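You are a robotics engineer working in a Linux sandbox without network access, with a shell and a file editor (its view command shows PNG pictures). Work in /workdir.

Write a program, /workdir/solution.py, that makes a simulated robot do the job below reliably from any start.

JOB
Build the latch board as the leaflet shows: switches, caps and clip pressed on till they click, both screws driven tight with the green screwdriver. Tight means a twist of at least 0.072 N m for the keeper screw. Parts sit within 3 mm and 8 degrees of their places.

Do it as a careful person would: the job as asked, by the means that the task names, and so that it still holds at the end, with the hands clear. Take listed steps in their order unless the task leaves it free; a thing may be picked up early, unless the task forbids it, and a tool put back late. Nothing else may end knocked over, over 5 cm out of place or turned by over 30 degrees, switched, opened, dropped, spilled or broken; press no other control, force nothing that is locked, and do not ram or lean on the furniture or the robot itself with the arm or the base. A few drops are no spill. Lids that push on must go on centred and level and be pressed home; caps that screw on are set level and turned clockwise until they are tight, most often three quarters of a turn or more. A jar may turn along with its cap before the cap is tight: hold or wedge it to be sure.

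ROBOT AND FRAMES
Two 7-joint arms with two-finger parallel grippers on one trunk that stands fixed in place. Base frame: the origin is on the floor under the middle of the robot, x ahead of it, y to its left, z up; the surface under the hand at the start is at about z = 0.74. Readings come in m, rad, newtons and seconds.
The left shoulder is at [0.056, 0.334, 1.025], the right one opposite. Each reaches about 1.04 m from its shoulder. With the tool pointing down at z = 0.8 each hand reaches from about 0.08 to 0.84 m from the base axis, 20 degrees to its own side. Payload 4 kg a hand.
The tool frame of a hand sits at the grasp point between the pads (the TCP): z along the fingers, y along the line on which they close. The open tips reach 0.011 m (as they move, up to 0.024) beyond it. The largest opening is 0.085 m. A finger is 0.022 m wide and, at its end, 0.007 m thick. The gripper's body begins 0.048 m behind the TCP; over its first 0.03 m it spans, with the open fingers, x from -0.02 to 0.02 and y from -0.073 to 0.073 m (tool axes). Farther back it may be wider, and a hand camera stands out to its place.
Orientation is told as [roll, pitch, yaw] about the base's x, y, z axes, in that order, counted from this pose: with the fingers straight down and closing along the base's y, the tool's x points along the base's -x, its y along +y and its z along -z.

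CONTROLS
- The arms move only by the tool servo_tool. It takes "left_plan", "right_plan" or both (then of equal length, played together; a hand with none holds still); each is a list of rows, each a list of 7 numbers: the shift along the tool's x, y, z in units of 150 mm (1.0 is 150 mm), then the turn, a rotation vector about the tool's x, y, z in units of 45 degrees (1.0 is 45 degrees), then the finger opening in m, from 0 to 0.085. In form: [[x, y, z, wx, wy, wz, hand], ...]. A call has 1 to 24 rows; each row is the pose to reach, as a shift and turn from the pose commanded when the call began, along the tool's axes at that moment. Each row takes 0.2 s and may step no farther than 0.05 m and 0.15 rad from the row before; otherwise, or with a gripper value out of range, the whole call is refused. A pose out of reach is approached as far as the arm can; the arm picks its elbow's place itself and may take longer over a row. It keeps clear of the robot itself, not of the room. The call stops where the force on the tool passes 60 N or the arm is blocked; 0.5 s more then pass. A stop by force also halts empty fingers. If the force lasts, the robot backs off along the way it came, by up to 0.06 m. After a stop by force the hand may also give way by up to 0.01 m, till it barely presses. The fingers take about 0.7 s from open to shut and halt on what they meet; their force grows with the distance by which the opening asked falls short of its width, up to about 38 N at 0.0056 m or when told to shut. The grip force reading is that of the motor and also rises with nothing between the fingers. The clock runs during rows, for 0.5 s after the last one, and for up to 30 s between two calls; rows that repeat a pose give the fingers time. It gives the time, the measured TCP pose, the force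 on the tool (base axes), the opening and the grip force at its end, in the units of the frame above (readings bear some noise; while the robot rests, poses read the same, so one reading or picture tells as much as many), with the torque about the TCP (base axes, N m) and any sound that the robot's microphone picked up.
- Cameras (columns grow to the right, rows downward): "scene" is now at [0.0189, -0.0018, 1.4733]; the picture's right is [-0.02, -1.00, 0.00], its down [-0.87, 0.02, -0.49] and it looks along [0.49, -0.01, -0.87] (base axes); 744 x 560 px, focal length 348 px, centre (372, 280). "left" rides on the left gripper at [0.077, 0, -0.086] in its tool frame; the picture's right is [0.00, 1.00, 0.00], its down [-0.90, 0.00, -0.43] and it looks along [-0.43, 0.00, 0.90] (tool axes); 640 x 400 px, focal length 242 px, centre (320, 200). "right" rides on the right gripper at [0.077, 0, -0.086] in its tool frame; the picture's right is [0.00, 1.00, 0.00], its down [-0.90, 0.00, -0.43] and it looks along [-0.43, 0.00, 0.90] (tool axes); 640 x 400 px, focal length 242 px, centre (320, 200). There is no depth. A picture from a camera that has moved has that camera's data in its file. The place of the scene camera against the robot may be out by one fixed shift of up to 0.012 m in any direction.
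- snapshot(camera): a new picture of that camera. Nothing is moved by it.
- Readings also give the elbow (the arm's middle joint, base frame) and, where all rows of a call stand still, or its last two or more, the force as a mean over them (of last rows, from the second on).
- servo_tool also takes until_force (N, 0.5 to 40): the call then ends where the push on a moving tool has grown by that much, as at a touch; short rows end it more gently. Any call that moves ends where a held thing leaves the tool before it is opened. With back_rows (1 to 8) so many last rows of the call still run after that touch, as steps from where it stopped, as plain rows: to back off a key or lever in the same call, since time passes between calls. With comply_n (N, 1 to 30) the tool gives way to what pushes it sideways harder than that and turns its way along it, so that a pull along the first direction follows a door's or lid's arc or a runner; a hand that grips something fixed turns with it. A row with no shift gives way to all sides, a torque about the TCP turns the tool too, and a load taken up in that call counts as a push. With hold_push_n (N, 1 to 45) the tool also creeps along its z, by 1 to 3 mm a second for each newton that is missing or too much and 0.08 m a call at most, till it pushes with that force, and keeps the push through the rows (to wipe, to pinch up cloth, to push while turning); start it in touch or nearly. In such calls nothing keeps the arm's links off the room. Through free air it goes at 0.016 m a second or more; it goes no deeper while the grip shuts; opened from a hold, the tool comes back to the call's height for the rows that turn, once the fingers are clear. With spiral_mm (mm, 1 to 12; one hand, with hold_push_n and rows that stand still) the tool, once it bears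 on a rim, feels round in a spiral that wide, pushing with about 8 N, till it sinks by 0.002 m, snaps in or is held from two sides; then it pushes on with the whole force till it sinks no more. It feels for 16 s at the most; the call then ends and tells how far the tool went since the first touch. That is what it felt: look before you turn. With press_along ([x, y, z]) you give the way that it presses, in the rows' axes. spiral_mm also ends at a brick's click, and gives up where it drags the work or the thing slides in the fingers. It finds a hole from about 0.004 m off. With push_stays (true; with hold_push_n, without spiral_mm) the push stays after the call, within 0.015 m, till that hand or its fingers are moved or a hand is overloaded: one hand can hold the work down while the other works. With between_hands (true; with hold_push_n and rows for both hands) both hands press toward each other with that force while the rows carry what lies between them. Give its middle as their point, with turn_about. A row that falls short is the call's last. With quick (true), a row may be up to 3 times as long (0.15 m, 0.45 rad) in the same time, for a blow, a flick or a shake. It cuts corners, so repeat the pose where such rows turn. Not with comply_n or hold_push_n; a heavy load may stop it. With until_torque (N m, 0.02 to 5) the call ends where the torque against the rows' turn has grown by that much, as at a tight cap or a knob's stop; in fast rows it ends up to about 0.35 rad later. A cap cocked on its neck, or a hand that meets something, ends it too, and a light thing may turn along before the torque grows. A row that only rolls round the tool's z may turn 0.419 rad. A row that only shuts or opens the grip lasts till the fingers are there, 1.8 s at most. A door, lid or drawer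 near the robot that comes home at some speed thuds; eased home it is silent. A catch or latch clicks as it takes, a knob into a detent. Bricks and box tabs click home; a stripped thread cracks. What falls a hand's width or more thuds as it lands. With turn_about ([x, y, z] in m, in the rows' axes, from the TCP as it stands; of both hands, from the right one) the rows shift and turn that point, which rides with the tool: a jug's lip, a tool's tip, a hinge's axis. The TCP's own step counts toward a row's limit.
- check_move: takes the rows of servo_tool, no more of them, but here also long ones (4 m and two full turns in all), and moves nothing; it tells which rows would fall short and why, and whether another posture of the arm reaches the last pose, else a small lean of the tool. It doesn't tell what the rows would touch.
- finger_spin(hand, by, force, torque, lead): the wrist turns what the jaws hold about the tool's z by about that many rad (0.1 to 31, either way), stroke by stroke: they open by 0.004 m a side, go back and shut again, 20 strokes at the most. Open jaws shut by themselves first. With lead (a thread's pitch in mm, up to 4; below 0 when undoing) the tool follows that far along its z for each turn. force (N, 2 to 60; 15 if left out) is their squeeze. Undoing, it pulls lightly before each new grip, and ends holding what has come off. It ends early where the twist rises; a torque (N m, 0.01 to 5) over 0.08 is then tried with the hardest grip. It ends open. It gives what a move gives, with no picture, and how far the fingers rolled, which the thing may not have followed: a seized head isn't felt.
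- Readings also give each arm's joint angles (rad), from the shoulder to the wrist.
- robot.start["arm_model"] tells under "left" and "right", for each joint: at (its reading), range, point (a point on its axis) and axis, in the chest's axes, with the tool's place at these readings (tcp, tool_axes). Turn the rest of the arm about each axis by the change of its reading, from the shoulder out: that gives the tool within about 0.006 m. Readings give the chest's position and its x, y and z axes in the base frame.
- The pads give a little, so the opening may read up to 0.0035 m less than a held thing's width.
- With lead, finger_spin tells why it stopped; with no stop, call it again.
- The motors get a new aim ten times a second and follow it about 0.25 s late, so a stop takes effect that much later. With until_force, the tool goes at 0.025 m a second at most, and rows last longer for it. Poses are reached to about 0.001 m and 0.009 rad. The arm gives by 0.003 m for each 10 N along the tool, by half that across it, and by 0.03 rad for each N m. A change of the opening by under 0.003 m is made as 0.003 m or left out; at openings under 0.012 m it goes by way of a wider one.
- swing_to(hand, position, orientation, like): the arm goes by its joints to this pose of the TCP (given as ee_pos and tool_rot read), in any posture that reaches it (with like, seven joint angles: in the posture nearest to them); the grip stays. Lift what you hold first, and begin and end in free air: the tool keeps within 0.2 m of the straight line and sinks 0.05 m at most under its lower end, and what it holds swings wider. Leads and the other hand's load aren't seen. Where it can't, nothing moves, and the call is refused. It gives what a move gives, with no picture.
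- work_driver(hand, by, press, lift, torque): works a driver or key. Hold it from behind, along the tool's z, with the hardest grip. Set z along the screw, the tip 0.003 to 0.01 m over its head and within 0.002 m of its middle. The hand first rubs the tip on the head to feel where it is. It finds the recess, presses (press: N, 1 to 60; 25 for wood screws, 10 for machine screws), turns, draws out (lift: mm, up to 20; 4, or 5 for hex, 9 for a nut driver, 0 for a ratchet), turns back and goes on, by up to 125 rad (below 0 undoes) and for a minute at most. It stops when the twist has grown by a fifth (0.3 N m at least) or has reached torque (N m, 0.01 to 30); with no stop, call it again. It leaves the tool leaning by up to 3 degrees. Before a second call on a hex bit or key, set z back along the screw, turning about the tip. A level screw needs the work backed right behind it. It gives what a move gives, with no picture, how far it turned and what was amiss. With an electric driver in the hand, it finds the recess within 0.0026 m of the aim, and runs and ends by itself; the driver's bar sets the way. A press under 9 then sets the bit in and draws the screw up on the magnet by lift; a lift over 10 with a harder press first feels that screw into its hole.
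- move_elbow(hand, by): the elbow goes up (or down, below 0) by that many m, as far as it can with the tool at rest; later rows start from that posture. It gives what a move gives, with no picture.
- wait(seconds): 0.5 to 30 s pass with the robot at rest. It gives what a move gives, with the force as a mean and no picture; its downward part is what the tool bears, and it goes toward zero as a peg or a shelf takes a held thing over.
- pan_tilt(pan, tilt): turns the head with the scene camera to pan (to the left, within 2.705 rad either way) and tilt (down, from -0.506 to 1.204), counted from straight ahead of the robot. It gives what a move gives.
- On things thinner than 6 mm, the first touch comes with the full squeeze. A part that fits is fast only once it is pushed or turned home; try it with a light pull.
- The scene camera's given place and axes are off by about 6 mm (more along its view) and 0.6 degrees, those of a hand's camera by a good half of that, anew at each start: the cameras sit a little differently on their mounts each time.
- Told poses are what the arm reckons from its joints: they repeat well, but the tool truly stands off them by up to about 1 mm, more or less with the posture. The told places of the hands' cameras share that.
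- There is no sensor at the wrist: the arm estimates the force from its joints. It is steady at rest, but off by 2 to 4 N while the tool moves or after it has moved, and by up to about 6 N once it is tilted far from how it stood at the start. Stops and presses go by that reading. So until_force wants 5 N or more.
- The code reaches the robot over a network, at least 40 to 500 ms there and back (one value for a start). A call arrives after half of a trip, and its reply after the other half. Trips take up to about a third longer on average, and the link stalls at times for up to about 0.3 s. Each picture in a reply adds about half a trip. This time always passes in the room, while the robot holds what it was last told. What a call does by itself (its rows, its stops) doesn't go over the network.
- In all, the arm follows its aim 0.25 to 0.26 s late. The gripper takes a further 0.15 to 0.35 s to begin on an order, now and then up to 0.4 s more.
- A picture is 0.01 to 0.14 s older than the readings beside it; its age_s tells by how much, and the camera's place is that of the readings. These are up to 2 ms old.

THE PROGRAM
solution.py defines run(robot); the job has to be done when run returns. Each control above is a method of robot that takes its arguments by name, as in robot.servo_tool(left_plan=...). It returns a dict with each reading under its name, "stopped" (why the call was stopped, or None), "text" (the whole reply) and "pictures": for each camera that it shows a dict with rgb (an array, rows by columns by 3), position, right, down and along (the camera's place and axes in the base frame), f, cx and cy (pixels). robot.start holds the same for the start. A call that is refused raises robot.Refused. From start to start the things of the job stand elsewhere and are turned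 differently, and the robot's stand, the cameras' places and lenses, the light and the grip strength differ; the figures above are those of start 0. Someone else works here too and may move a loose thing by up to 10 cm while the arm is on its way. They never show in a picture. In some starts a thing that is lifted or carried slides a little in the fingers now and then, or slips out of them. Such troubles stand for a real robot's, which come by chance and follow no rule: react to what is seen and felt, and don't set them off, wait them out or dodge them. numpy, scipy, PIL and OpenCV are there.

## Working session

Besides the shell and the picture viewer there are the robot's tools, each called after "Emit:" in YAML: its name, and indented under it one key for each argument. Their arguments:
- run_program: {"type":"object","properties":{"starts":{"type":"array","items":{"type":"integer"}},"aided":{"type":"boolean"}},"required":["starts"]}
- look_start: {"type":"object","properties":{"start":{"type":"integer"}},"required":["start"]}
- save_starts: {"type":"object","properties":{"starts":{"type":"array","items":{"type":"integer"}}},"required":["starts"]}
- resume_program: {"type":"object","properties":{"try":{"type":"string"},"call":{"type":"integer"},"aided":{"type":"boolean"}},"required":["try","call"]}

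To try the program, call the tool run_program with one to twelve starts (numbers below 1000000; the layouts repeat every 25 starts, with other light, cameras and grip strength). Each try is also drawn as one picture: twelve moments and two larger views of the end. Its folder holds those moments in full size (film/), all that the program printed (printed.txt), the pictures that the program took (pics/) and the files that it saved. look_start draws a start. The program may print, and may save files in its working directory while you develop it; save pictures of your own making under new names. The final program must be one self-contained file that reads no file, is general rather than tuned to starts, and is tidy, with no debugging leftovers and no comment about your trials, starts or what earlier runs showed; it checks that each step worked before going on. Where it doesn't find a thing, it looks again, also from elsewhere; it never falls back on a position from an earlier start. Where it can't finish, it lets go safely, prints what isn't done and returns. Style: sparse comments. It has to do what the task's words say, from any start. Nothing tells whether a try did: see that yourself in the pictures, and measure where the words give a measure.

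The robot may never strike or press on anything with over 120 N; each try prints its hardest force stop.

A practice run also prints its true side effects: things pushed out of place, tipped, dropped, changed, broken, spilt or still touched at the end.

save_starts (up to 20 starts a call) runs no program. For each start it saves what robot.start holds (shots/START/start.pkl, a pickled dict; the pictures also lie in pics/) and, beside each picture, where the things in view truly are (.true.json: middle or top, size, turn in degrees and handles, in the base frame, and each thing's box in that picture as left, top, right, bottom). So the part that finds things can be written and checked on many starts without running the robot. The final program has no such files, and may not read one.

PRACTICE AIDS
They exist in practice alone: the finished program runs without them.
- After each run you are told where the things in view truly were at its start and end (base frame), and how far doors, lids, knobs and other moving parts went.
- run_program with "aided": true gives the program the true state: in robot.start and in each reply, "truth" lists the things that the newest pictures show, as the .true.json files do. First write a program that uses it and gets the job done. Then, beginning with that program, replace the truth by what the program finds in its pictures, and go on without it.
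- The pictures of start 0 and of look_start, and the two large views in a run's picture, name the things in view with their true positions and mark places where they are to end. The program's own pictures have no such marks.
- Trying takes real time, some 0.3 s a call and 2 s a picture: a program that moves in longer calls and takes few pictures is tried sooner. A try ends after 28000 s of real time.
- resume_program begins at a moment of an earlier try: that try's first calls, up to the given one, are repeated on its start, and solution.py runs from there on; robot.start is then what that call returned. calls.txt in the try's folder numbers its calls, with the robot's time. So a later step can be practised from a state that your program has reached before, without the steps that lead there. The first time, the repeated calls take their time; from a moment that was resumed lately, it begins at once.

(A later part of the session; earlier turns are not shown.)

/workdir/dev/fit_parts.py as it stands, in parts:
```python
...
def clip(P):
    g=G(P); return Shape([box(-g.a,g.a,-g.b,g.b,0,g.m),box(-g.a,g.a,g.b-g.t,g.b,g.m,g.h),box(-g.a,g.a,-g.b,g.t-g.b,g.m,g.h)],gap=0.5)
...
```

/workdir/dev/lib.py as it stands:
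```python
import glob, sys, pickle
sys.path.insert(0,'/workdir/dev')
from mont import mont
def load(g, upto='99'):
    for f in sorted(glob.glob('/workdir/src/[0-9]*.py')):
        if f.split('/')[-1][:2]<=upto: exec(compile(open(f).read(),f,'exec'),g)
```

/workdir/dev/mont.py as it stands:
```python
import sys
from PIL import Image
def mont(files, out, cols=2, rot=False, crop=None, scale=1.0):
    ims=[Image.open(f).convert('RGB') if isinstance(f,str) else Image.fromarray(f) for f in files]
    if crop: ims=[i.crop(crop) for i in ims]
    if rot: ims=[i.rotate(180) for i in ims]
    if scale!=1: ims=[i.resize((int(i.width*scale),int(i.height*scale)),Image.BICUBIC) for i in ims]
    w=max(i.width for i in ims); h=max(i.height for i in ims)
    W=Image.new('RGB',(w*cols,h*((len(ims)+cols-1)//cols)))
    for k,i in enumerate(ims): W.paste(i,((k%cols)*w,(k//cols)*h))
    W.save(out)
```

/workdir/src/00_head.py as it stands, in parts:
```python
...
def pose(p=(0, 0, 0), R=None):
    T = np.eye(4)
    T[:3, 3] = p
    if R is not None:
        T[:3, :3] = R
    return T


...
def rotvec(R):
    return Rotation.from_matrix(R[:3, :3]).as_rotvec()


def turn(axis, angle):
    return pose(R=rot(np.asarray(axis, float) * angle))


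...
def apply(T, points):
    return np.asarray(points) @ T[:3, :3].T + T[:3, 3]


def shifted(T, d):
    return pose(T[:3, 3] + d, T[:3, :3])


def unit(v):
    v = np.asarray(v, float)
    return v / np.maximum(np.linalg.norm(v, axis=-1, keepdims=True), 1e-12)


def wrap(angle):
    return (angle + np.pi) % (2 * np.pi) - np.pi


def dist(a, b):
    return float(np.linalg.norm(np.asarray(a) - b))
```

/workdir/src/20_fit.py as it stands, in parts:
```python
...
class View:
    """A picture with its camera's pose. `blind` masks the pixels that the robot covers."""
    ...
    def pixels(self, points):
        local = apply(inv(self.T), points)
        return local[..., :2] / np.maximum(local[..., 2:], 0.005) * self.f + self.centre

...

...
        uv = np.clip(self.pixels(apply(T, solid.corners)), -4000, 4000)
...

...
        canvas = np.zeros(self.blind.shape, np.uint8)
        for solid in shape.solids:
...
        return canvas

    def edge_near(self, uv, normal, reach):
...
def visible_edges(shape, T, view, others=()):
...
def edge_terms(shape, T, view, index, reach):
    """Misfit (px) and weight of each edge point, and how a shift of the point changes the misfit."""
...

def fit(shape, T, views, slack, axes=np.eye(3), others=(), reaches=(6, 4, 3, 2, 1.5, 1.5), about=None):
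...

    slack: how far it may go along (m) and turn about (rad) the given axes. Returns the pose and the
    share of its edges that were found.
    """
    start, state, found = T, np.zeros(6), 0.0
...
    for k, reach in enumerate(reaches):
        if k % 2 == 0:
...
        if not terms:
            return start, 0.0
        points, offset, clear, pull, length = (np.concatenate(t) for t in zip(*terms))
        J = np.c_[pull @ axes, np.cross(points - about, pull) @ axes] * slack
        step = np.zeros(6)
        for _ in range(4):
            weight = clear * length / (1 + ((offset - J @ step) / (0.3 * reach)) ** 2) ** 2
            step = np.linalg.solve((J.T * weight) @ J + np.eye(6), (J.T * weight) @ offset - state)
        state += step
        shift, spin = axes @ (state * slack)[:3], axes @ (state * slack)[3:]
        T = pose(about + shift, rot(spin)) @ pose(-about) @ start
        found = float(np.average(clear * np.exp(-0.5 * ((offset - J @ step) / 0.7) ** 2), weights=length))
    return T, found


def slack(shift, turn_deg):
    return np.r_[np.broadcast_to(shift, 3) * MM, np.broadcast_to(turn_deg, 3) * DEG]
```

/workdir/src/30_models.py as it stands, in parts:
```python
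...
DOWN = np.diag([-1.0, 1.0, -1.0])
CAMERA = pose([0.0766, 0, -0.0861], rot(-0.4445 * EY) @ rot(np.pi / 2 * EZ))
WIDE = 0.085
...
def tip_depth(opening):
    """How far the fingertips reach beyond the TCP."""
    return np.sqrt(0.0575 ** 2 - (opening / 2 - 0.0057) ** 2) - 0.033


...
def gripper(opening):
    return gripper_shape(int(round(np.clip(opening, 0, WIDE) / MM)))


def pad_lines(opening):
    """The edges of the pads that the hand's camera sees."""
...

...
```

```bash
cd /workdir; cat > src/40_arm.py <<'E'


# ---------------------------------------------------------------- the arms

TABLE = 0.74
UPPER_ARM, FOREARM, HAND = 0.4208, 0.3143, 0.3105


class Trouble(Exception):
    """A step did not work."""


def facing(yaw, pitch=0.0):
    """Fingers down, then pitched toward the camera's side, then turned about the vertical."""
    return rot(EZ * yaw) @ rot(EY * pitch) @ DOWN


def angle_about(a, b, axis):
    return np.arctan2(np.sum(np.cross(a, b) * axis, -1), np.sum(a * b, -1))


def between(A, B, share):
    return pose(A[:3, 3] + share * (B[:3, 3] - A[:3, 3]), A[:3, :3] @ rot(share * rotvec(inv(A) @ B)))


def line(A, B, step=0.04, swing=0.13):
    n = int(np.ceil(max(dist(A[:3, 3], B[:3, 3]) / step, np.linalg.norm(rotvec(inv(A) @ B)) / swing, 1)))
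    return [between(A, B, (k + 1) / n) for k in range(n)]


class Link:
    """The robot, with its newest readings."""

    def __init__(self, robot):
        self.robot, self.readings = robot, dict(robot.start)

    def call(self, control, **arguments):
        try:
            reply = getattr(self.robot, control)(**arguments)
        except self.robot.Refused as refusal:
            raise Trouble(f"{control} was refused: {refusal}")
        self.readings.update(reply)
        return reply


class Arm:
    def __init__(self, link, name):
        self.link, self.name, self.side = link, name, 1 if name == "left" else -1
        joints = link.robot.start["arm_model"][name]["point"]
        self.shoulder = np.array(joints[1]) + link.robot.start["chest position"]
        self.mount = CAMERA
        self.grip = WIDE

    def reading(self, key):
        return np.array(self.link.readings[f"{self.name}_{key}"], float)

    @property
    def T(self):
        return pose(self.reading("ee_pos"), Rotation.from_euler("xyz", self.reading("tool_rot")).as_matrix() @ DOWN)

    @property
    def opening(self):
        return float(self.reading("opening"))

    def posture(self, T, swivel=20 * DEG):
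        """Distance from shoulder to wrist, and the three wrist angles, with the elbow up and out."""
        z = T[..., :3, 2]
        span = T[..., :3, 3] - HAND * z - self.shoulder
        d, u = np.linalg.norm(span, axis=-1, keepdims=True), unit(span)
        up = unit(EZ - u * u[..., 2:])
        bulge = up * np.cos(swivel) + self.side * np.cross(up, u) * np.sin(swivel)
        part = np.clip((d * d + UPPER_ARM ** 2 - FOREARM ** 2) / (2 * d), 0, UPPER_ARM)
        forearm = unit(span - u * part - bulge * np.sqrt(UPPER_ARM ** 2 - part ** 2))
        hinge = unit(np.cross(forearm, z))
        return (d[..., 0], angle_about(np.cross(bulge, u), hinge, forearm),
                np.arccos(np.clip(np.sum(forearm * z, -1), -1, 1)), angle_about(-hinge, T[..., :3, 1], z))

    def strain(self, T):
        """How awkward a pose is: 0 is easy, and from 1 on it counts as out of reach."""
        d, roll, bend, twist = self.posture(T)
        return np.max([(d - 0.68) / 0.042, (0.33 - d) / 0.05, (np.abs(roll) - 1.5) / 0.6, (0.55 - bend) / 0.25,
                       (bend - 1.6) / 0.3, (np.abs(twist) - 2.4) / 0.6, 0 * d], 0)

    def play(self, poses, grip=None, **options):
        """Runs through the poses. Rows count from the commanded pose, for which the measured one stands in."""
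        self.grip = self.grip if grip is None else float(np.clip(grip, 0, WIDE))
        start, poses, reply = self.T, list(poses), None
        while poses:
            steps = [inv(start) @ T for T in poses[:24]]
            rows = [[*map(float, S[:3, 3] / 0.15), *map(float, rotvec(S) / (np.pi / 4)), self.grip] for S in steps]
            reply = self.link.call("servo_tool", **{f"{self.name}_plan": rows}, **options)
            if reply["stopped"]:
                break
            start, poses = poses[:24][-1], poses[24:]
        return reply

    def through(self, *stops, grip=None, rest=0, step=0.04, **options):
        """Goes in straight lines from stop to stop."""
        poses = []
        for A, B in zip((self.T,) + stops, stops):
            poses += line(A, B, step) + [B]
        return self.play(poses[:-1] + poses[-1:] * rest, grip, **options)

    def route(self, start, goal, twist=None):
        """A straight way on which the hand rolls the way that the last joint allows."""
        za, zb = start[:3, 2], goal[:3, 2]
        tilt = unit(np.cross(za, zb)) * np.arccos(np.clip(za @ zb, -1, 1))
        roll = angle_about(rot(tilt) @ start[:3, 0], goal[:3, 0], zb)

        def way(roll, n):
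            return [pose(start[:3, 3] + s * (goal[:3, 3] - start[:3, 3]), rot(s * tilt) @ start[:3, :3] @ rot(s * roll * EZ))
                    for s in np.arange(n + 1) / n]
        twists = np.unwrap(self.posture(np.array(way(roll, 30)))[3])
        twist = twists[0] if twist is None else twist
        roll -= 2 * np.pi * np.round((twists[-1] + twist + wrap(twists[0] - twist) - twists[0]) / (2 * np.pi))
        n = max(dist(start[:3, 3], goal[:3, 3]) / 0.04, np.hypot(roll, np.linalg.norm(tilt)) / 0.14, 1)
        return way(roll, int(np.ceil(n)))[1:]

    def route_to(self, goal):
        return self.route(self.T, goal, self.side * self.reading("joint angles")[6])

    def miss(self, goal):
        T = self.T
        return dist(T[:3, 3], goal[:3, 3]), float(np.linalg.norm(rotvec(inv(T) @ goal)))

    def settle(self, goal, back, tolerance=0.2 * MM, swing=0.15 * DEG, tries=4):
        """Comes in from the same side again and again, so that the joints' friction cancels."""
        for _ in range(tries):
            off = self.T[:3, 3] - goal[:3, 3]
            if np.linalg.norm(np.cross(off, unit(back))) < tolerance and self.miss(goal)[1] < swing:
                break
            self.play([shifted(self.T, back), shifted(goal, back) @ turn(EZ, 1.5 * DEG), shifted(goal, back),
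                       shifted(goal, back / 2), goal, goal, goal])

    def set_grip(self, opening):
        return self.play([self.T] * 2, opening)

    def look(self):
        view = View(self.link.call("snapshot", camera=self.name)["pictures"][self.name], self.T @ self.mount)
        for solid in gripper(self.opening).solids[3:]:
            view.paint(solid, self.T, view.blind)
        view.blind = cv2.dilate(view.blind, np.ones((3, 3), np.uint8))
        return view

    def calibrate(self):
        """Finds where the camera sits on the hand, from the pads at several openings."""
        shots = []
        for opening in (WIDE, 0.055, 0.03, 0.012):
            self.play([self.T] * 4, opening)
            picture = self.link.call("snapshot", camera=self.name)["pictures"][self.name]
            shots.append((View(picture, CAMERA), pad_lines(self.opening)))
        self.mount, found = fit_mount(shots)
        return found
E
python - <<'E'
p='/workdir/src/20_fit.py'
s=open(p).read()
s=s.replace('''    def cover(self, shape, T, canvas=None, value=1):
        """Paints the shape's silhouette."""
        canvas = np.zeros(self.blind.shape, np.uint8) if canvas is None else canvas
        for solid in shape.solids:
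            uv = np.clip(self.pixels(apply(T, solid.corners)), -4000, 4000)
            cv2.fillConvexPoly(canvas, cv2.convexHull(np.rint(uv * 16).astype(np.int32)), value, cv2.LINE_8, 4)
        return canvas
''','''    def paint(self, solid, T, canvas):
        uv = np.clip(self.pixels(apply(T, solid.corners)), -4000, 4000)
        cv2.fillConvexPoly(canvas, cv2.convexHull(np.rint(uv * 16).astype(np.int32)), 1, cv2.LINE_8, 4)

    def cover(self, shape, T):
        """The shape's silhouette."""
        canvas = np.zeros(self.blind.shape, np.uint8)
        for solid in shape.solids:
            self.paint(solid, T, canvas)
        return canvas
''')
s=s.replace('''def fit(shape, T, views, slack, axes=np.eye(3), others=(), reaches=(6, 4, 3, 2, 1.5, 1.5), about=None):
    """Moves a shape till its edges lie on those in the views.

    slack: how far it may go along (m) and turn about (rad) the given axes. Returns the pose and the
    share of its edges that were found.
    """
    start, state, found = T, np.zeros(6), 0.0
    about = apply(T, shape.corners.mean(0)) if about is None else about
    for k, reach in enumerate(reaches):
        if k % 2 == 0:
            shown = [visible_edges(shape, T, view, others) for view in views]
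        terms = [edge_terms(shape, T, view, index, reach) for view, index in zip(views, shown) if len(index)]
''','''def fit(shape, T, views, slack, axes=np.eye(3), others=(), reaches=(6, 4, 3, 2, 1.5, 1.5), about=None):
    """Moves a shape (or one shape for each view) till its edges lie on those in the views.

    slack: how far it may go along (m) and turn about (rad) the given axes. Returns the pose and the
    share of its edges that were found.
    """
    start, state, found = T, np.zeros(6), 0.0
    shapes = shape if isinstance(shape, list) else [shape] * len(views)
    about = apply(T, shapes[0].corners.mean(0)) if about is None else about
    for k, reach in enumerate(reaches):
        if k % 2 == 0:
            shown = [visible_edges(s, T, view, others) for s, view in zip(shapes, views)]
        terms = [edge_terms(s, T, view, index, reach) for s, view, index in zip(shapes, views, shown) if len(index)]
''')
open(p,'w').write(s)
p='/workdir/src/30_models.py'
s=open(p).read()
s+='''

def fit_mount(shots):
    """The camera's pose on the hand, from (view, pad lines) pairs taken in the tool's frame."""
    views, shapes = (list(k) for k in zip(*shots))
    eye, across = CAMERA[:3, 3], CAMERA[:3, :3]
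    starts = [pose(across @ [a, b, 0] * MM) for a in (-4, 0, 4) for b in (-4, 0, 4)]
    rough = [fit(shapes, T, views, slack(3, 0.01), reaches=(6, 6, 4, 3, 2, 1.5), about=eye) for T in starts]
    T, found = fit(shapes, max(rough, key=lambda r: r[1])[0], views, slack(3, 0.15), reaches=(2, 1.5, 1.5), about=eye)
    return inv(T) @ CAMERA, found
'''
open(p,'w').write(s)
E
cd dev; cat > /tmp/m.py <<'E'
import sys,time; sys.path.insert(0,'/workdir/dev')
from dimfit import *
load(globals(),'40')
o=pickle.load(open('/workdir/runs/003_start0/e2.pkl','rb'))
for ks in ((0,1,2,4),(0,1,3,4),(38,39,40,42),(38,39,41,42)):
    t=time.time()
    M,f=fit_mount([(View(o[k]['pic'],CAMERA),pad_lines(o[k]['w'])) for k in ks])
    print((M[:3,3]-CAMERA[:3,3])*1000,rotvec(M@inv(CAMERA))/DEG,f,time.time()-t, apply(M@inv(CAMERA),[0,0,.025])*1000)
E
python /tmp/m.py
```

```text
[-2.312  0.045  1.288] [-0.023  0.091 -0.096] 0.8804832701336099 0.2675306797027588 [-2.136  0.218 26.41 ]
[-2.344  0.042  1.323] [-0.025  0.09  -0.096] 0.8766419110722695 0.22574591636657715 [-2.169  0.218 26.443]
[ 3.462  3.04  -2.575] [ 0.212 -0.055  0.115] 0.9039426427202781 0.2246861457824707 [ 3.356  2.475 22.35 ]
[ 3.432  3.045 -2.524] [ 0.217 -0.056  0.114] 0.9055960972269983 0.2278130054473877 [ 3.325  2.472 22.401]
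```

```bash
cd /workdir; cat > dev/build.py <<'E'
import glob, sys
files=sorted(glob.glob('/workdir/src/[0-9]*.py'))
args=sys.argv[1:]
if args and args[0].isdigit():
    files=[f for f in files if f.split('/')[-1][:2]<=args[0]]; args=args[1:]
open('/workdir/solution.py','w').write(''.join(open(f).read() for f in files+['/workdir/dev/'+a for a in args]))
import py_compile; py_compile.compile('/workdir/solution.py',cfile='/tmp/x.pyc',doraise=True)
E
cat > dev/x0.py <<'E'

import pickle, re
np.set_printoptions(precision=2, suppress=True, linewidth=200)
LOG=[]
def say(tag, arm, r, ref=None):
    T=arm.T; extra=r['text']
    s=[l for l in extra.split('\n') if not re.match(r'(left|right)[_ ]|chest|head pan|time',l)]
    d='' if ref is None else f"d={((T[:3,3]-ref[:3,3])*1000)} r={rotvec(T@inv(ref))/DEG}"
    print(tag, d, 'F',arm.reading('wrist_force'),'w',round(arm.opening*1000,1), ' | '.join(s)[:420])
def goto(a,T,rest=2,grip=None):
    return a.play(a.route_to(T)+[T]*rest,grip)
def up(a,z=0.83):
    T=a.T
    if T[2,3]<z: a.through(shifted(T,EZ*(z-T[2,3])))
def shot(a,tag):
    v=a.look(); LOG.append(dict(tag=tag,arm=a.name,T=a.T,w=a.opening,cam=v.T,rgb=v.rgb.astype('u1'))); return v
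def aim(target,yaw,pitch,off):
    R=facing(yaw*DEG,pitch*DEG); return pose(np.array(target)-R@np.array(off),R)
def measure_board(a,B,poses):
    vs=[]
    for T in poses:
        goto(a,T); vs.append(shot(a,'board'))
    B,f=fit(BOARD,B,vs,slack(3,0.1),reaches=(8,6,4,3,2,2)); B,f=fit(BOARD,B,vs,slack(3,0.3),reaches=(3,2,1.5,1.5))
    print('board',B[:3,3]*1000,rotvec(B@turn(EZ,np.pi/2))/DEG,f); return B
def grasp(g,close,width,lean=0,clear=0.8*MM,floor=0.0):
    """tool pose in the part's frame: closing axis at angle `close` (deg), pads centred on g"""
    R=facing((close-90)*DEG,lean*DEG)
    low=PAD*abs(np.sin(lean*DEG))
    return pose(np.array([g[0]*MM,g[1]*MM,floor+clear+low])-R[:,2]*tip_depth(width),R)
def pick(a,shape,P,G,width,others=()):
    up(a); T=P@G
    goto(a,shifted(T,EZ*0.07),grip=width+0.016); v1=shot(a,'pre')
    P,f=fit(shape,P,[v1],slack([4,4,.1],[.01,.01,4]),reaches=(8,6,4,3,2,2)); T=P@G
    H=T@pose([-0.025,0,-0.02]); goto(a,H); v2=shot(a,'pre')
    P,f=fit(shape,P,[v1,v2],slack([2,2,.7],[.05,.05,2]),reaches=(3,2,2,1.5)); T=P@G
    print('part',P[:3,3]*1000,rotvec(P)/DEG,round(f,2))
    r=a.through(shifted(T,EZ*0.02),T,rest=2); say('down',a,r,T)
    r=a.play([a.T]*4,0.0); say('shut',a,r,T)
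    held=inv(a.T)@P
    a.through(shifted(a.T,EZ*0.05),rest=2); v=shot(a,'held')
    P0=a.T@held; ax=a.T[:3,:3]
    P1,f=fit(shape,P0,[v],slack([1,1,.3],[.3,.7,1]),axes=ax,reaches=(3,2,2,1.5))
    h1=inv(a.T)@P1; print('held',(h1[:3,3]-inv(G)[:3,3])*1000,rotvec(h1@G)/DEG,round(f,2), 'before',(held[:3,3]-inv(G)[:3,3])*1000)
    return h1
def hover(a,shape,held,seat,B,gap):
    T=B@seat@inv(held); H=shifted(T,EZ*gap)
    goto(a,shifted(T,EZ*0.045)); a.through(H,rest=2); print('hover',a.miss(H)[0]*1000,a.miss(H)[1]/DEG)
    a.settle(H,EZ*0.005); say('settled',a,a.link.readings,H)
    v=shot(a,'hover')
    B2,f=fit(BOARD,B,[v],slack([1,1,.3],[.05,.05,.2]),others=[(shape,a.T@held)],reaches=(3,2,1.5,1.5),about=apply(B@seat,[0,0,0]))
    print('board now',((B2@seat)[:3,3]-(B@seat)[:3,3])*1000,rotvec(B2@inv(B))/DEG,round(f,2))
    return B2@seat@inv(held)
def begin(robot):
    link=Link(robot); L,R=Arm(link,'left'),Arm(link,'right')
    return link,L,R
E
cat > dev/x1.py <<'E'
def run(robot):
    link,L,R=begin(robot)
    goto(R,pose([0.38,-0.42,0.95],facing(-90*DEG))); goto(L,pose([0.40,0.38,0.92],facing(90*DEG)))
    print(L.calibrate(),(L.mount[:3,3]-CAMERA[:3,3])*1000); print(R.calibrate(),(R.mount[:3,3]-CAMERA[:3,3])*1000)
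    B=at(644,69,750,-90); L.grip=WIDE
    B=measure_board(L,B,[aim([0.645,0.09,0.75],y,0,[0.02,0,0.06]) for y in (0,90,180)])
    print(repr(L.mount.tolist()),repr(R.mount.tolist()),repr(B.tolist()))
    P=at(682,264,740,154)@at(-4.5,2)
    held=pick(L,SWITCH,P,grasp((0,0),-90,0.017,clear=2*MM),0.0172)
    T=hover(L,SWITCH,held,at(0,30),B,0.010)
    for off in ((1.5,0),(0,1.5),(0.8,0),(0,0.8),(0.4,0),(0,0.4),(0,0)):
        G=shifted(T,np.array([*off,0])*MM); H=shifted(G,EZ*0.009)
        L.through(H,rest=2); L.settle(H,EZ*0.005); say('at',L,link.readings,H)
        r=L.through(shifted(G,EZ*0.002),until_force=6,step=0.002,rest=1); say(f'try {off}',L,r,T)
        L.through(shifted(L.T,EZ*0.008))
    L.through(shifted(T,EZ*0.009),rest=2); L.settle(shifted(T,EZ*0.009),EZ*0.005)
    r=L.through(shifted(T,-EZ*0.006),until_force=25,step=0.002,rest=1); say('push',L,r,T); shot(L,'in')
    r=L.through(shifted(L.T,EZ*0.003),grip=0.024,rest=3); say('open',L,r,T)
    L.through(shifted(T,EZ*0.05),rest=2); shot(L,'after')
    pickle.dump(LOG,open('log.pkl','wb'))
E
python dev/build.py 40 x0.py x1.py
```

```text
(no output)
```

Emit:
run_program:
  starts: [0]
  aided: true

```text
start 0: the program ran to its end; ended at 180 s after 100 calls; force stops 0; side effects: none; picture: runs/005_start0/film.png
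truly, at the start (base frame, m): cam lever middle [0.417, 0.224, 0.744], turned -12.0 degrees; cam lever middle [0.852, 0.365, 0.744], turned 9.0 degrees; latch slide middle [0.542, 0.4, 0.744], turned -166.0 degrees; return spring middle [0.716, -0.169, 0.745], turned 4.0 degrees; keeper bar middle [0.787, -0.095, 0.744], turned 89.0 degrees; black microswitch middle [0.759, 0.267, 0.745], turned -128.0 degrees; red microswitch middle [0.682, 0.264, 0.745], turned 154.0 degrees; grey microswitch middle [0.617, 0.299, 0.745], turned -178.0 degrees; push cap middle [0.745, -0.017, 0.745], turned 166.0 degrees; push cap middle [0.608, 0.245, 0.745], turned 118.0 degrees; push cap middle [0.541, 0.039, 0.745], turned 137.0 degrees; push cap middle [0.508, 0.3, 0.745], turned 147.0 degrees; wire clip middle [0.753, -0.236, 0.747], turned 153.0 degrees; keeper screw middle [0.472, 0.086, 0.743], turned 158.0 degrees; keeper screw middle [0.528, 0.093, 0.743], turned 16.0 degrees; screw rest middle [0.605, -0.145, 0.749], turned -90.0 degrees
truly, at the end (base frame, m): cam lever middle [0.417, 0.224, 0.744], turned -12.0 degrees; cam lever middle [0.852, 0.365, 0.744], turned 9.0 degrees; latch slide middle [0.542, 0.4, 0.744], turned -166.0 degrees; keeper bar middle [0.787, -0.095, 0.744], turned 89.0 degrees; black microswitch middle [0.759, 0.267, 0.745], turned -128.0 degrees; red microswitch middle [0.673, 0.066, 0.757], turned -90.0 degrees; grey microswitch middle [0.617, 0.299, 0.745], turned -178.0 degrees; push cap middle [0.745, -0.017, 0.745], turned 166.0 degrees; push cap middle [0.608, 0.245, 0.745], turned 118.0 degrees; push cap middle [0.541, 0.039, 0.745], turned 137.0 degrees; push cap middle [0.508, 0.3, 0.745], turned 147.0 degrees; wire clip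 middle [0.753, -0.236, 0.747], turned 153.0 degrees; keeper screw middle [0.472, 0.086, 0.743], turned 158.0 degrees; keeper screw middle [0.528, 0.093, 0.743], turned 16.0 degrees; latch board middle [0.646, 0.07, 0.756], turned -90.0 degrees; screw rest middle [0.605, -0.145, 0.749], turned -90.0 degrees
0.0, 1.0]]
part [685.07 259.82 739.39] [  0.01  -0.   154.09] 0.62
down d=[-0.17  0.18 -0.62] r=[ 0.41 -0.08  0.19] F [-0.2  0.1 -1.7] w 33.5 
shut d=[-0.17  0.28 -0.62] r=[ 0.41 -0.08  0.19] F [-0.2  0.  -1.6] w 19.6 
held [-0.33 -0.66 -0.57] [ 0.36 -0.1   0.3 ] 0.39 before [-0.33 -0.36 -0.62]
hover 0.9023543374139286 0.1629098419162572
settled d=[0.11 0.57 0.46] r=[0.06 0.06 0.26] F [-0.5  0.7  2.7] w 19.6 
board now [ 0.03  0.16 -0.43] [ 0.02  0.   -0.05] 0.75
at d=[0.18 0.32 0.49] r=[-0.19 -0.17 -0.04] F [-2.7  0.5  0.9] w 19.6 
try (1.5, 0) d=[ 1.78 -0.18  7.49] r=[ 0.27 -0.34 -0.04] F [-3.   0.6  0.9] w 19.6 stopped in row 5 (left hand): the force on the tool changed by as much as was asked; the commanded pose now lies on the row's line, as far along as the tool got
at d=[-0.32  0.52 -0.11] r=[-0.14 -0.06  0.08] F [0.6 0.5 1. ] w 19.6 
try (0, 1.5) d=[0.78 1.82 7.19] r=[-0.25 -0.06  0.08] F [ 0.3  1.2 -1.2] w 19.6 stopped in row 5 (left hand): the force on the tool changed by as much as was asked; the commanded pose now lies on the row's line, as far along as the tool got
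at d=[-0.32  0.42  0.09] r=[-0.14  0.12  0.08] F [-0.4  1.5  0.4] w 19.6 
try (0.8, 0) d=[0.18 0.62 6.19] r=[-0.14  0.23  0.08] F [-0.1  1.4  0.8] w 19.6 stopped in row 5 (left hand): the force on the tool changed by as much as was asked; the commanded pose now lies on the row's line, as far along as the tool got
at d=[-0.12  0.22  0.19] r=[-0.08 -0.06 -0.04] F [ 0.1  0.4 -1. ] w 19.6 
try (0, 0.8) d=[-0.12  0.82  1.89] r=[-0.08 -0.06 -0.04] F [ 0.6  0.1 -0.6] w 19.6 
at d=[ 0.08  0.02 -0.61] r=[-0.08 -0.23  0.08] F [ 1.5  0.5 -0.7] w 19.6 
try (0.4, 0) d=[ 1.08 -0.08  7.39] r=[-0.08 -0.23  0.08] F [ 1.   0.8 -0.3] w 19.6 stopped in row 5 (left hand): the force on the tool changed by as much as was asked; the commanded pose now lies on the row's line, as far along as the tool got
at d=[-0.02  0.12  0.19] r=[-0.08 -0.17  0.08] F [0.6 0.6 1.4] w 19.6 
try (0, 0.4) d=[-0.62  0.52  2.59] r=[-0.08 -0.17  0.08] F [0.5 0.8 1.7] w 19.6 
at d=[-0.22 -0.18 -0.41] r=[ 0.04 -0.23 -0.04] F [-1.9  1.  -0.2] w 19.6 
try (0, 0) d=[ 0.08 -0.48  6.99] r=[ 0.04 -0.23 -0.04] F [-2.2  1.5  0. ] w 19.6 stopped in row 5 (left hand): the force on the tool changed by as much as was asked; the commanded pose now lies on the row's line, as far along as the tool got
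push d=[-0.02 -0.28  0.89] r=[0.15 0.06 0.19] F [-2.1  3.6  8.3] w 19.6 
open d=[ 0.28  0.72 -2.11] r=[-0.36 -0.06  0.19] F [0.1 1.3 2.2] w 24.4
```

```bash
cd /workdir; head -12 runs/005_start0/printed.txt | cut -c1-600; cat > /tmp/m.py <<'E'
import sys,time; sys.path.insert(0,'/workdir/dev')
from lib import *
import numpy as np
o=pickle.load(open(sys.argv[1]+'/log.pkl','rb'))
tags=sys.argv[2].split(',')
ims=[(np.clip(e['rgb']/255,0,1)**.7*255).astype('u1') for e in o if e['tag'] in tags]
crop=tuple(map(int,sys.argv[3].split(','))) if len(sys.argv)>3 else (240,170,400,310)
mont(ims,'/tmp/a.png',int(sys.argv[5]) if len(sys.argv)>5 else 3,crop=crop,scale=float(sys.argv[4]) if len(sys.argv)>4 else 3)
E
cp /tmp/m.py dev/showlog.py; python dev/showlog.py runs/005_start0 pre,held,hover,in,after
```

```text
0.8770878086424105 [-2.43  0.03  1.32]
0.8875388883061804 [ 3.51  2.98 -2.32]
board [642.98  69.1  750.15] [-0.06 -0.42 -0.03] 0.7392734536439692
[[0.0013727261109276886, -0.9038849556874443, -0.4277734242621097, 0.07417095109905876], [0.9999988000212536, 0.0009336290251765768, 0.0012362414391391874, 3.062616343259703e-05], [-0.0007180383533450271, -0.42777460796399525, 0.9038851526616493, -0.0847763678792317], [0.0, 0.0, 0.0, 1.0]] [[-0.0017122359141179388, -0.9015758580200129, -0.43261766085499986, 0.08010730342664493], [0.99999226567582, -1.1912187574002373e-05, -0.003932994614770626, 0.002980007561824477], [0.0035407395716759867, -0.43262104906439436, 0.9015689053365297, -0.0884189456255828], [0.0, 0.0, 0.0, 1.0]] [[-0.0005005494147
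part [685.07 259.82 739.39] [  0.01  -0.   154.09] 0.62
down d=[-0.17  0.18 -0.62] r=[ 0.41 -0.08  0.19] F [-0.2  0.1 -1.7] w 33.5 
shut d=[-0.17  0.28 -0.62] r=[ 0.41 -0.08  0.19] F [-0.2  0.  -1.6] w 19.6 
held [-0.33 -0.66 -0.57] [ 0.36 -0.1   0.3 ] 0.39 before [-0.33 -0.36 -0.62]
hover 0.9023543374139286 0.1629098419162572
settled d=[0.11 0.57 0.46] r=[0.06 0.06 0.26] F [-0.5  0.7  2.7] w 19.6 
board now [ 0.03  0.16 -0.43] [ 0.02  0.   -0.05] 0.75
at d=[0.18 0.32 0.49] r=[-0.19 -0.17 -0.04] F [-2.7  0.5  0.9] w 19.6 
```

View /tmp/a.png

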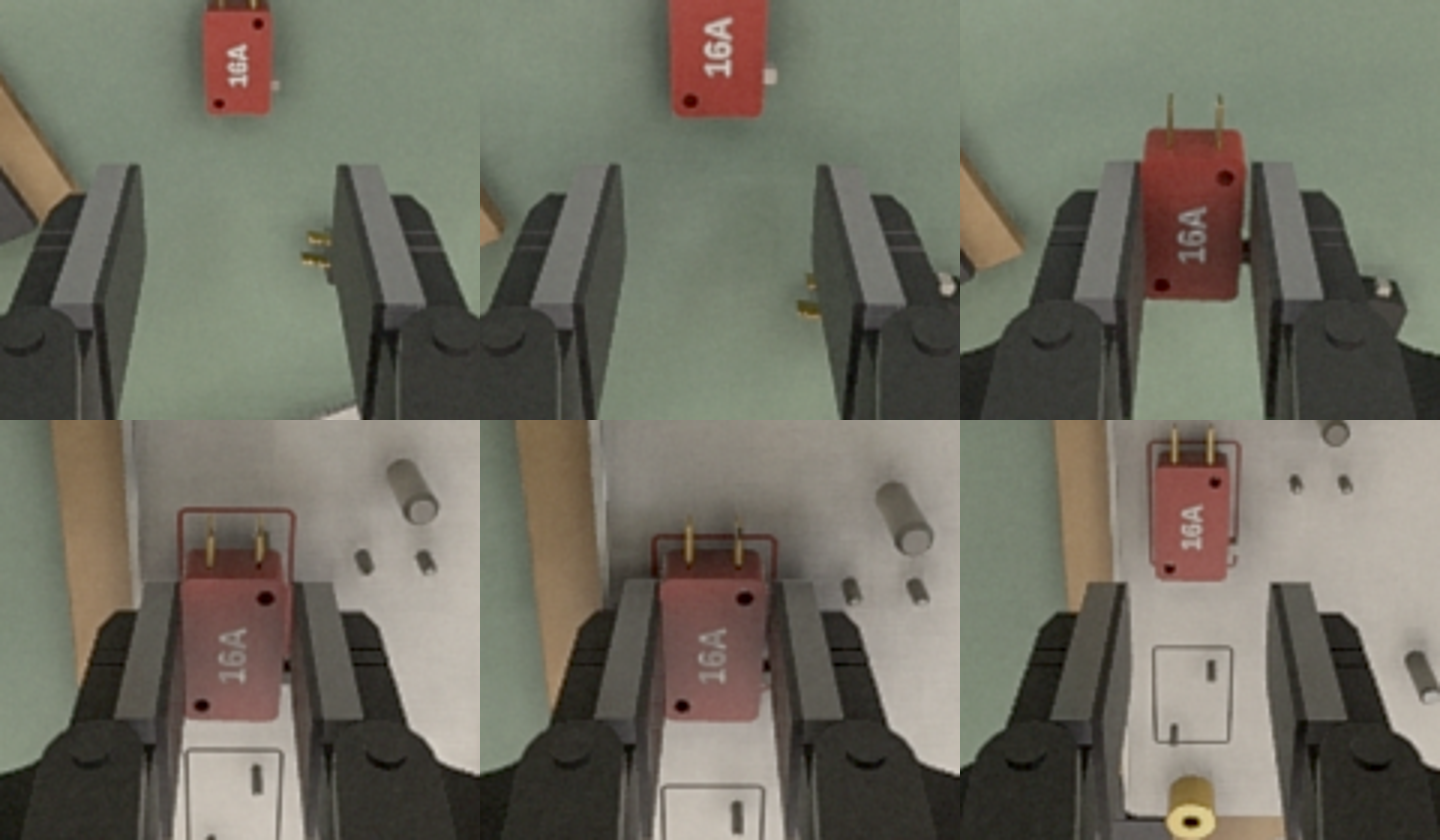

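```bash
cd /workdir; sed -n 4p runs/005_start0/printed.txt > /tmp/cal.txt; python - <<'E'
import re
s=open('/tmp/cal.txt').read().strip()
a=s.replace(']] [[',']]|[[').split('|')
open('/workdir/dev/x0.py','a').write(f'''
def known(L,R):
    L.mount=np.array({a[0]}); R.mount=np.array({a[1]})
    return np.array({a[2]})
''')
s=open('/workdir/dev/x0.py').read()
s=s.replace("slack([1,1,.3],[.3,.7,1]),axes=ax,reaches=(3,2,2,1.5))","slack([1,1.5,.3],[.3,.7,1]),axes=ax,reaches=(4,3,2,2,1.5))")
s=s.replace("    a.settle(H,EZ*0.005); say('settled',a,a.link.readings,H)\n","")
s=s.replace("    a.through(shifted(a.T,EZ*0.05),rest=2); v=shot(a,'held')","    a.through(shifted(a.T,EZ*0.055),rest=2); v=shot(a,'held')")
s=s.replace("goto(a,shifted(T,EZ*0.045)); a.through","goto(a,shifted(T,EZ*0.04)); a.through")
open('/workdir/dev/x0.py','w').write(s)
E
cat > dev/x2.py <<'E'
def down(a): return [float(x) for x in a.T[:3,:3].T@-EZ]
def release(a,w,T):
    F=a.reading('wrist_force')[2]
    r=a.through(shifted(a.T,EZ*max(0,F)*0.0003),rest=2); say('relax',a,r,T)
    r=a.play([a.T]*3,w); say('open',a,r,T)
    a.through(shifted(T,EZ*0.05),rest=2); shot(a,'after')
def run(robot):
    link,L,R=begin(robot); B=known(L,R); L.grip=0.024
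    top=apply(B,[0,0.030,0.010]); Rr=facing(90*DEG)
    T=pose(top+EZ*tip_depth(0.002),Rr)
    goto(L,shifted(T,EZ*0.03),grip=0.0); L.through(shifted(T,EZ*0.006),rest=2)
    for f in (6,10,10,10):
        r=L.through(shifted(L.T,-EZ*0.012),until_force=f,step=0.002); say(f'press {f}',L,r,T)
        if 'click' in r['text']: break
    L.through(shifted(T,EZ*0.06))
    P=at(617,299,740,-178)@at(-4.5,2)
    held=pick(L,SWITCH,P,grasp((6.5,0),-90,0.017,clear=2.5*MM),0.0172)
    T=hover(L,SWITCH,held,at(58,30),B,0.010)
    G=shifted(T,np.array([1.2,1.2,0])*MM); L.through(shifted(G,EZ*0.009),rest=2)
    r=L.play([L.T]*3,hold_push_n=25,spiral_mm=3,press_along=down(L)); say('spiral',L,r,T); print(r['text'][:700]); print({k:v for k,v in r.items() if not k.startswith(('left_','right_')) and k!='text' and k!='truth'})
    release(L,0.024,T)
    P=at(759,267,740,-128)@at(-4.5,2)
    held=pick(L,SWITCH,P,grasp((6.5,0),-90,0.017,clear=2.5*MM),0.0172)
    T=hover(L,SWITCH,held,at(-58,30),B,0.010)
    r=L.through(shifted(T,EZ*0.0),until_force=6,step=0.002,rest=1); say('touch',L,r,T)
    for f in (10,15,20,25,30):
        r=L.play([L.T]*8,hold_push_n=f,press_along=down(L)); say(f'hold {f}',L,r,T)
        if 'click' in r['text']: break
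    release(L,0.024,T)
    P=at(417,224,740,-12)@at(12.5,-4)
    held=pick(L,LEVER,P,grasp((-12.5,4),0,0.041,clear=1.5*MM),0.041)
    T=hover(L,LEVER,held,at(24,0),B,0.019)
    r=L.through(shifted(T,-EZ*0.002),until_force=6,step=0.002,rest=1); say('touch',L,r,T)
    r=L.play([L.T]*3,hold_push_n=12,spiral_mm=3,press_along=down(L)); say('spiral',L,r,T)
    release(L,0.047,T)
    P=at(542,400,740,-166)@at(0,9)
    held=pick(L,SLIDE,P,grasp((0,0),90,0.016,clear=1.5*MM),0.016)
    T=hover(L,SLIDE,held,at(0,-30),B,0.019)
    r=L.through(shifted(T,-EZ*0.002),until_force=6,step=0.002,rest=1); say('touch',L,r,T)
    r=L.play([L.T]*3,hold_push_n=12,spiral_mm=3,press_along=down(L)); say('spiral',L,r,T)
    release(L,0.022,T)
    P=at(608,245,740,0)
    held=pick(L,CAP,P,grasp((0,0),180,0.014,clear=2.5*MM),0.014)
    T=hover(L,CAP,held,at(24,0,9,90),B,0.010)
    r=L.through(shifted(T,-EZ*0.002),until_force=6,step=0.002,rest=1); say('touch',L,r,T)
    r=L.play([L.T]*3,hold_push_n=25,spiral_mm=3,press_along=down(L)); say('spiral',L,r,T)
    release(L,0.020,T)
    pickle.dump(LOG,open('log.pkl','wb'))
E
python dev/build.py 40 x0.py x2.py
```

```text
(no output)
```

Emit:
resume_program:
  try: "runs/005_start0"
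  call: 100
  aided: true

```text
start 0: the program ran to its end; ended at 374 s after 101 calls; force stops 0; side effects: none; picture: runs/006_start0/film.png
truly, at the start (base frame, m): cam lever middle [0.417, 0.224, 0.744], turned -12.0 degrees; cam lever middle [0.852, 0.365, 0.744], turned 9.0 degrees; latch slide middle [0.542, 0.4, 0.744], turned -166.0 degrees; return spring middle [0.716, -0.169, 0.745], turned 4.0 degrees; keeper bar middle [0.787, -0.095, 0.744], turned 89.0 degrees; black microswitch middle [0.759, 0.267, 0.745], turned -128.0 degrees; red microswitch middle [0.682, 0.264, 0.745], turned 154.0 degrees; grey microswitch middle [0.617, 0.299, 0.745], turned -178.0 degrees; push cap middle [0.745, -0.017, 0.745], turned 166.0 degrees; push cap middle [0.608, 0.245, 0.745], turned 118.0 degrees; push cap middle [0.541, 0.039, 0.745], turned 137.0 degrees; push cap middle [0.508, 0.3, 0.745], turned 147.0 degrees; wire clip middle [0.753, -0.236, 0.747], turned 153.0 degrees; keeper screw middle [0.472, 0.086, 0.743], turned 158.0 degrees; keeper screw middle [0.528, 0.093, 0.743], turned 16.0 degrees; screw rest middle [0.605, -0.145, 0.749], turned -90.0 degrees
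truly, at the end (base frame, m): cam lever middle [0.646, 0.059, 0.754], turned -91.0 degrees; cam lever middle [0.852, 0.365, 0.744], turned 9.0 degrees; latch slide middle [0.603, 0.072, 0.754], turned -90.0 degrees; keeper bar middle [0.787, -0.095, 0.744], turned 89.0 degrees; black microswitch middle [0.671, 0.125, 0.757], turned -91.0 degrees; red microswitch middle [0.671, 0.067, 0.757], turned -90.0 degrees; grey microswitch middle [0.671, 0.009, 0.757], turned -90.0 degrees; push cap middle [0.745, -0.017, 0.745], turned 166.0 degrees; push cap middle [0.642, 0.047, 0.765], turned 117.0 degrees; push cap middle [0.541, 0.039, 0.745], turned 137.0 degrees; push cap middle [0.508, 0.3, 0.745], turned 147.0 degrees; wire clip middle [0.753, -0.236, 0.747], turned 153.0 degrees; keeper screw middle [0.472, 0.086, 0.743], turned 158.0 degrees; keeper screw middle [0.528, 0.093, 0.743], turned 16.0 degrees; latch board middle [0.644, 0.071, 0.756], turned -90.0 degrees; screw rest middle [0.605, -0.145, 0.749], turned -90.0 degrees
e force on the tool changed by as much as was asked; the commanded pose now lies on the row's line, as far along as the tool got
spiral d=[-1.39  0.13 -0.46] r=[-0.07 -0.95 -0.78] F [ 1.3  1.1 -0.2] w 40.8 the left tool went since the first touch: [-0.0021, 0.0006, -0.0002] | stopped in row 3 (left hand): it sank and bears again, or is held from two sides; the commanded pose is now the measured one
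relax d=[-1.29  0.03 -0.46] r=[-0.07 -0.95 -0.78] F [0.9 1.3 0.1] w 40.8 
open d=[-1.29  0.13 -0.46] r=[-0.07 -0.95 -0.78] F [ 1.   1.3 -0.1] w 46.7 
part [544.48 389.99 739.63] [   0.      0.   -166.38] 0.65
down d=[0.22 0.31 0.31] r=[-0.16 -0.33  0.16] F [ 1.3  1.1 -0.9] w 32.0 
shut d=[0.22 0.31 0.41] r=[-0.16 -0.33  0.16] F [ 1.2  1.2 -1.1] w 15.9 
held [-0.72  0.01  0.65] [ 0.19 -0.5   0.12] 0.72 before [-0.42  0.14  0.41]
hover 0.5154569544791535 0.26044386759180205
board now [-0.24 -0.24 -0.18] [-0.01  0.01  0.14] 0.57
touch d=[ 0.85 -0.4   3.64] r=[-0.03  0.2   0.1 ] F [-0.8  2.3  1.2] w 15.9 stopped in row 11 (left hand): the force on the tool changed by as much as was asked; the commanded pose now lies on the row's line, as far along as the tool got
spiral d=[0.85 0.5  2.84] r=[ 0.49  0.09 -1.11] F [-6.  -0.9  7.3] w 15.9 the left tool went since the first touch: [0.0002, 0.001, -0.0006]
relax d=[0.85 1.4  2.84] r=[ 0.38  0.2  -1.1 ] F [-4.8 -1.3  2.8] w 15.9 
open d=[0.75 1.7  2.84] r=[ 0.38  0.2  -1.1 ] F [ 0.   1.6 -1. ] w 22.0 
part [608.73 243.85 740.26] [ 0.   -0.   -0.06] 0.55
down d=[ 0.77  0.55 -0.15] r=[0.11 0.   0.13] F [-0.4  1.  -1. ] w 30.0 
shut d=[ 0.67  0.45 -0.15] r=[0.11 0.   0.13] F [-0.4  0.9 -1. ] w 14.0 
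held [ 0.37  0.   -0.07] [ 0.   -0.2   0.12] 0.63 before [ 0.5   0.67 -0.15]
hover 0.8588905335928884 0.5212244789566185
board now [ 0.32  0.86 -0.43] [ 0.01  0.   -0.1 ] 0.53
touch d=[ 0.28 -0.37  2.14] r=[0.14 0.13 0.08] F [-0.7 -0.1  1.5] w 14.0 stopped in row 6 (left hand): the force on the tool changed by as much as was asked; the commanded pose now lies on the row's line, as far along as the tool got
spiral d=[-1.62  0.13  1.04] r=[-0.72 -1.71  0.44] F [0.7 0.6 0.6] w 14.0 the left tool went since the first touch: [-0.0022, 0.0006, -0.0011] | heard: snap | stopped in row 3 (left hand): it sank and bears again, or is held from two sides; the commanded pose is now the measured one
relax d=[-1.62  0.13  1.04] r=[-0.72 -1.71  0.44] F [0.6 0.6 0.9] w 14.0 
open d=[-1.62  0.13  1.14] r=[-0.72 -1.71  0.44] F [0.4 0.8 0.6] w 19.6
```

```bash
cd /workdir; sed 's/the commanded pose now lies on the row.s line, as far along as the tool got//; s/the force on the tool changed by as much as was asked/FORCE/' runs/006_start0/printed.txt | grep -v '^left_\|^right_\|^$' | head -42 | cut -c1-330; python dev/showlog.py runs/006_start0 held,hover,after 200,130,440,310 1.7 3
```

```text
press 6 d=[-0.1   0.2   0.72] r=[-0.   -0.11 -0.1 ] F [-0.9 -0.8  0.9] w 0.0 stopped in row 7 (left hand): FORCE; 
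press 10 d=[-0.    0.1   0.72] r=[-0.   -0.11 -0.1 ] F [-1.3 -0.7  1.1] w 0.0 stopped in row 6 (left hand): FORCE; 
press 10 d=[-0.    0.1   0.72] r=[-0.   -0.11 -0.1 ] F [-1.5 -0.5  1.2] w 0.0 stopped in row 6 (left hand): FORCE; 
press 10 d=[-0.    0.    0.72] r=[-0.   -0.11 -0.1 ] F [-1.4 -0.5  1.2] w 0.0 stopped in row 5 (left hand): FORCE; 
part [621.32 297.01 739.88] [   0.      0.   -177.95] 0.57
down d=[ 0.08  0.12 -0.11] r=[-0.06  0.12 -0.27] F [1.3 2.3 0.4] w 32.8 
shut d=[0.18 0.22 0.19] r=[-0.06  0.12 -0.27] F [1.4 2.4 0.6] w 16.8 
held [-0.07  0.01  0.13] [-0.06 -0.02 -0.13] 0.65 before [ 0.13 -0.16  0.18]
hover 0.5554569332985132 0.20731996747493392
board now [ 0.38 -0.36 -0.53] [ 0.01 -0.   -0.07] 0.63
spiral d=[-0.88  1.21  2.92] r=[ 0.6  -1.81  0.52] F [ 0.8  0.3 -0.2] w 16.8 the left tool went since the first touch: [-0.0013, 0.0005, 0.0] | stopped in row 3 (left hand): it sank and bears again, or is held from two sides; the commanded pose is now the measured one
time: 218.9
left joints allow a t
{'stopped': 'stopped in row 3 (left hand): it sank and bears again, or is held from two sides; the commanded pose is now the measured one', 'time': 218.9, "left joints allow a turn about the tool's z of": [2.269, -4.363], 'the left tool went since the first touch': [-0.0013, 0.0005, 0.0], 'chest position': [0.0, -0.0, 1.0248], '
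relax d=[-1.18  0.91  2.92] r=[ 0.59 -1.75  0.41] F [0.9 0.  1.1] w 16.8 
open d=[-1.28  1.01  1.92] r=[ 0.59 -1.75  0.41] F [ 0.6 -0.1 -1.3] w 24.0 
part [762.72 269.   738.99] [  -0.      0.   -127.73] 0.55
down d=[-0.35  0.24  0.58] r=[-0.24 -0.03  0.33] F [-1.3  0.4 -0.2] w 32.8 
shut d=[-0.35  0.24  0.58] r=[-0.24 -0.03  0.33] F [-1.2  0.4 -0.1] w 16.8 
held [-0.47 -0.05  0.5 ] [-0.17 -0.29  0.13] 0.53 before [-0.1  -0.38  0.56]
hover 0.8546076175282799 0.41603367998388996
board now [-0.41  0.77 -0.25] [ 0.02 -0.    0.14] 0.69
touch d=[ 0.31 -0.54  6.87] r=[-0.18  0.02  0.17] F [1.3 0.5 3. ] w 16.8 stopped in row 6 (left hand): FORCE; 
hold 10 d=[ 0.91 -0.94  6.97] r=[ 0.17 -0.21  0.17] F [-0.3  0.8 10.3] w 16.8 
hold 15 d=[ 1.01 -1.04  6.97] r=[ 0.05 -0.21  0.17] F [-2.1  1.6 14.6] w 16.8 
hold 20 d=[ 1.61 -1.14  7.07] r=[ 0.05 -0.32  0.06] F [-3.7  1.9 19.9] w 16.8 
hold 25 d=[ 1.81 -1.24  6.97] r=[ 0.05 -0.21  0.06] F [-6.2  3.1 24.5] w 16.8 
hold 30 d=[ 1.91 -1.24  6.87] r=[ 0.17 -0.44  0.17] F [-6.8  3.6 29.5] w 16.8 
relax d=[ 2.11 -1.34  6.87] r=[ 0.17 -0.44  0.17] F [-2.   1.7 17.9] w 16.8 
open d=[ 2.01 -1.34  6.87] r=[ 0.17 -0.44  0.17] F [0.6 0.3 1.8] w 24.0 
part [428.7  216.54 739.49] [ -0.01  -0.   -12.21] 0.71
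down d=[-0.03 -0.1   0.15] r=[ 0.32  0.11 -0.06] F [-0.2 -0.2  0.3] w 56.8 
shut d=[-0.03  0.    0.45] r=[ 0.32  0.11 -0.06] F [-0.2 -0.2  0.5] w 40.8 
held [-0.11 -0.17  0.57] [-0.27 -0.03  0.02] 0.53 before [-0.11  0.11  0.39]
hover 0.5240285172289973 0.3535229742813955
board now [-0.08  0.23 -0.53] [0.04 0.03 0.07] 0.54
touch d=[ 0.51  0.13 14.34] r=[ 0.16  0.25 -0.15] F [-0.4 -0.6  1.3] w 40.8 stopped in row 6 (left hand): FORCE; 
spiral d=[-1.39  0.13 -0.46] r=[-0.07 -0.95 -0.78] F [ 1.3  1.1 -0.2] w 40.8 the left tool went since the first touch: [-0.0021, 0.0006, -0.0002] | stopped in row 3 (left hand): it sank and bears again, or is held from two sides; the commanded pose is now the measured one
relax d=[-1.29  0.03 -0.46] r=[-0.07 -0.95 -0.78] F [0.9 1.3 0.1] w 40.8 
open d=[-1.29  0.13 -0.46] r=[-0.07 -0.95 -0.78] F [ 1.   1.3 -0.1] w 46.7 
part [544.48 389.99 739.63] [   0.      0.   -166.38] 0.65
down d=[0.22 0.31 0.31] r=[-0.16 -0.33  0.16] F [ 1.3  1.1 -0.9] w 32.0 
```

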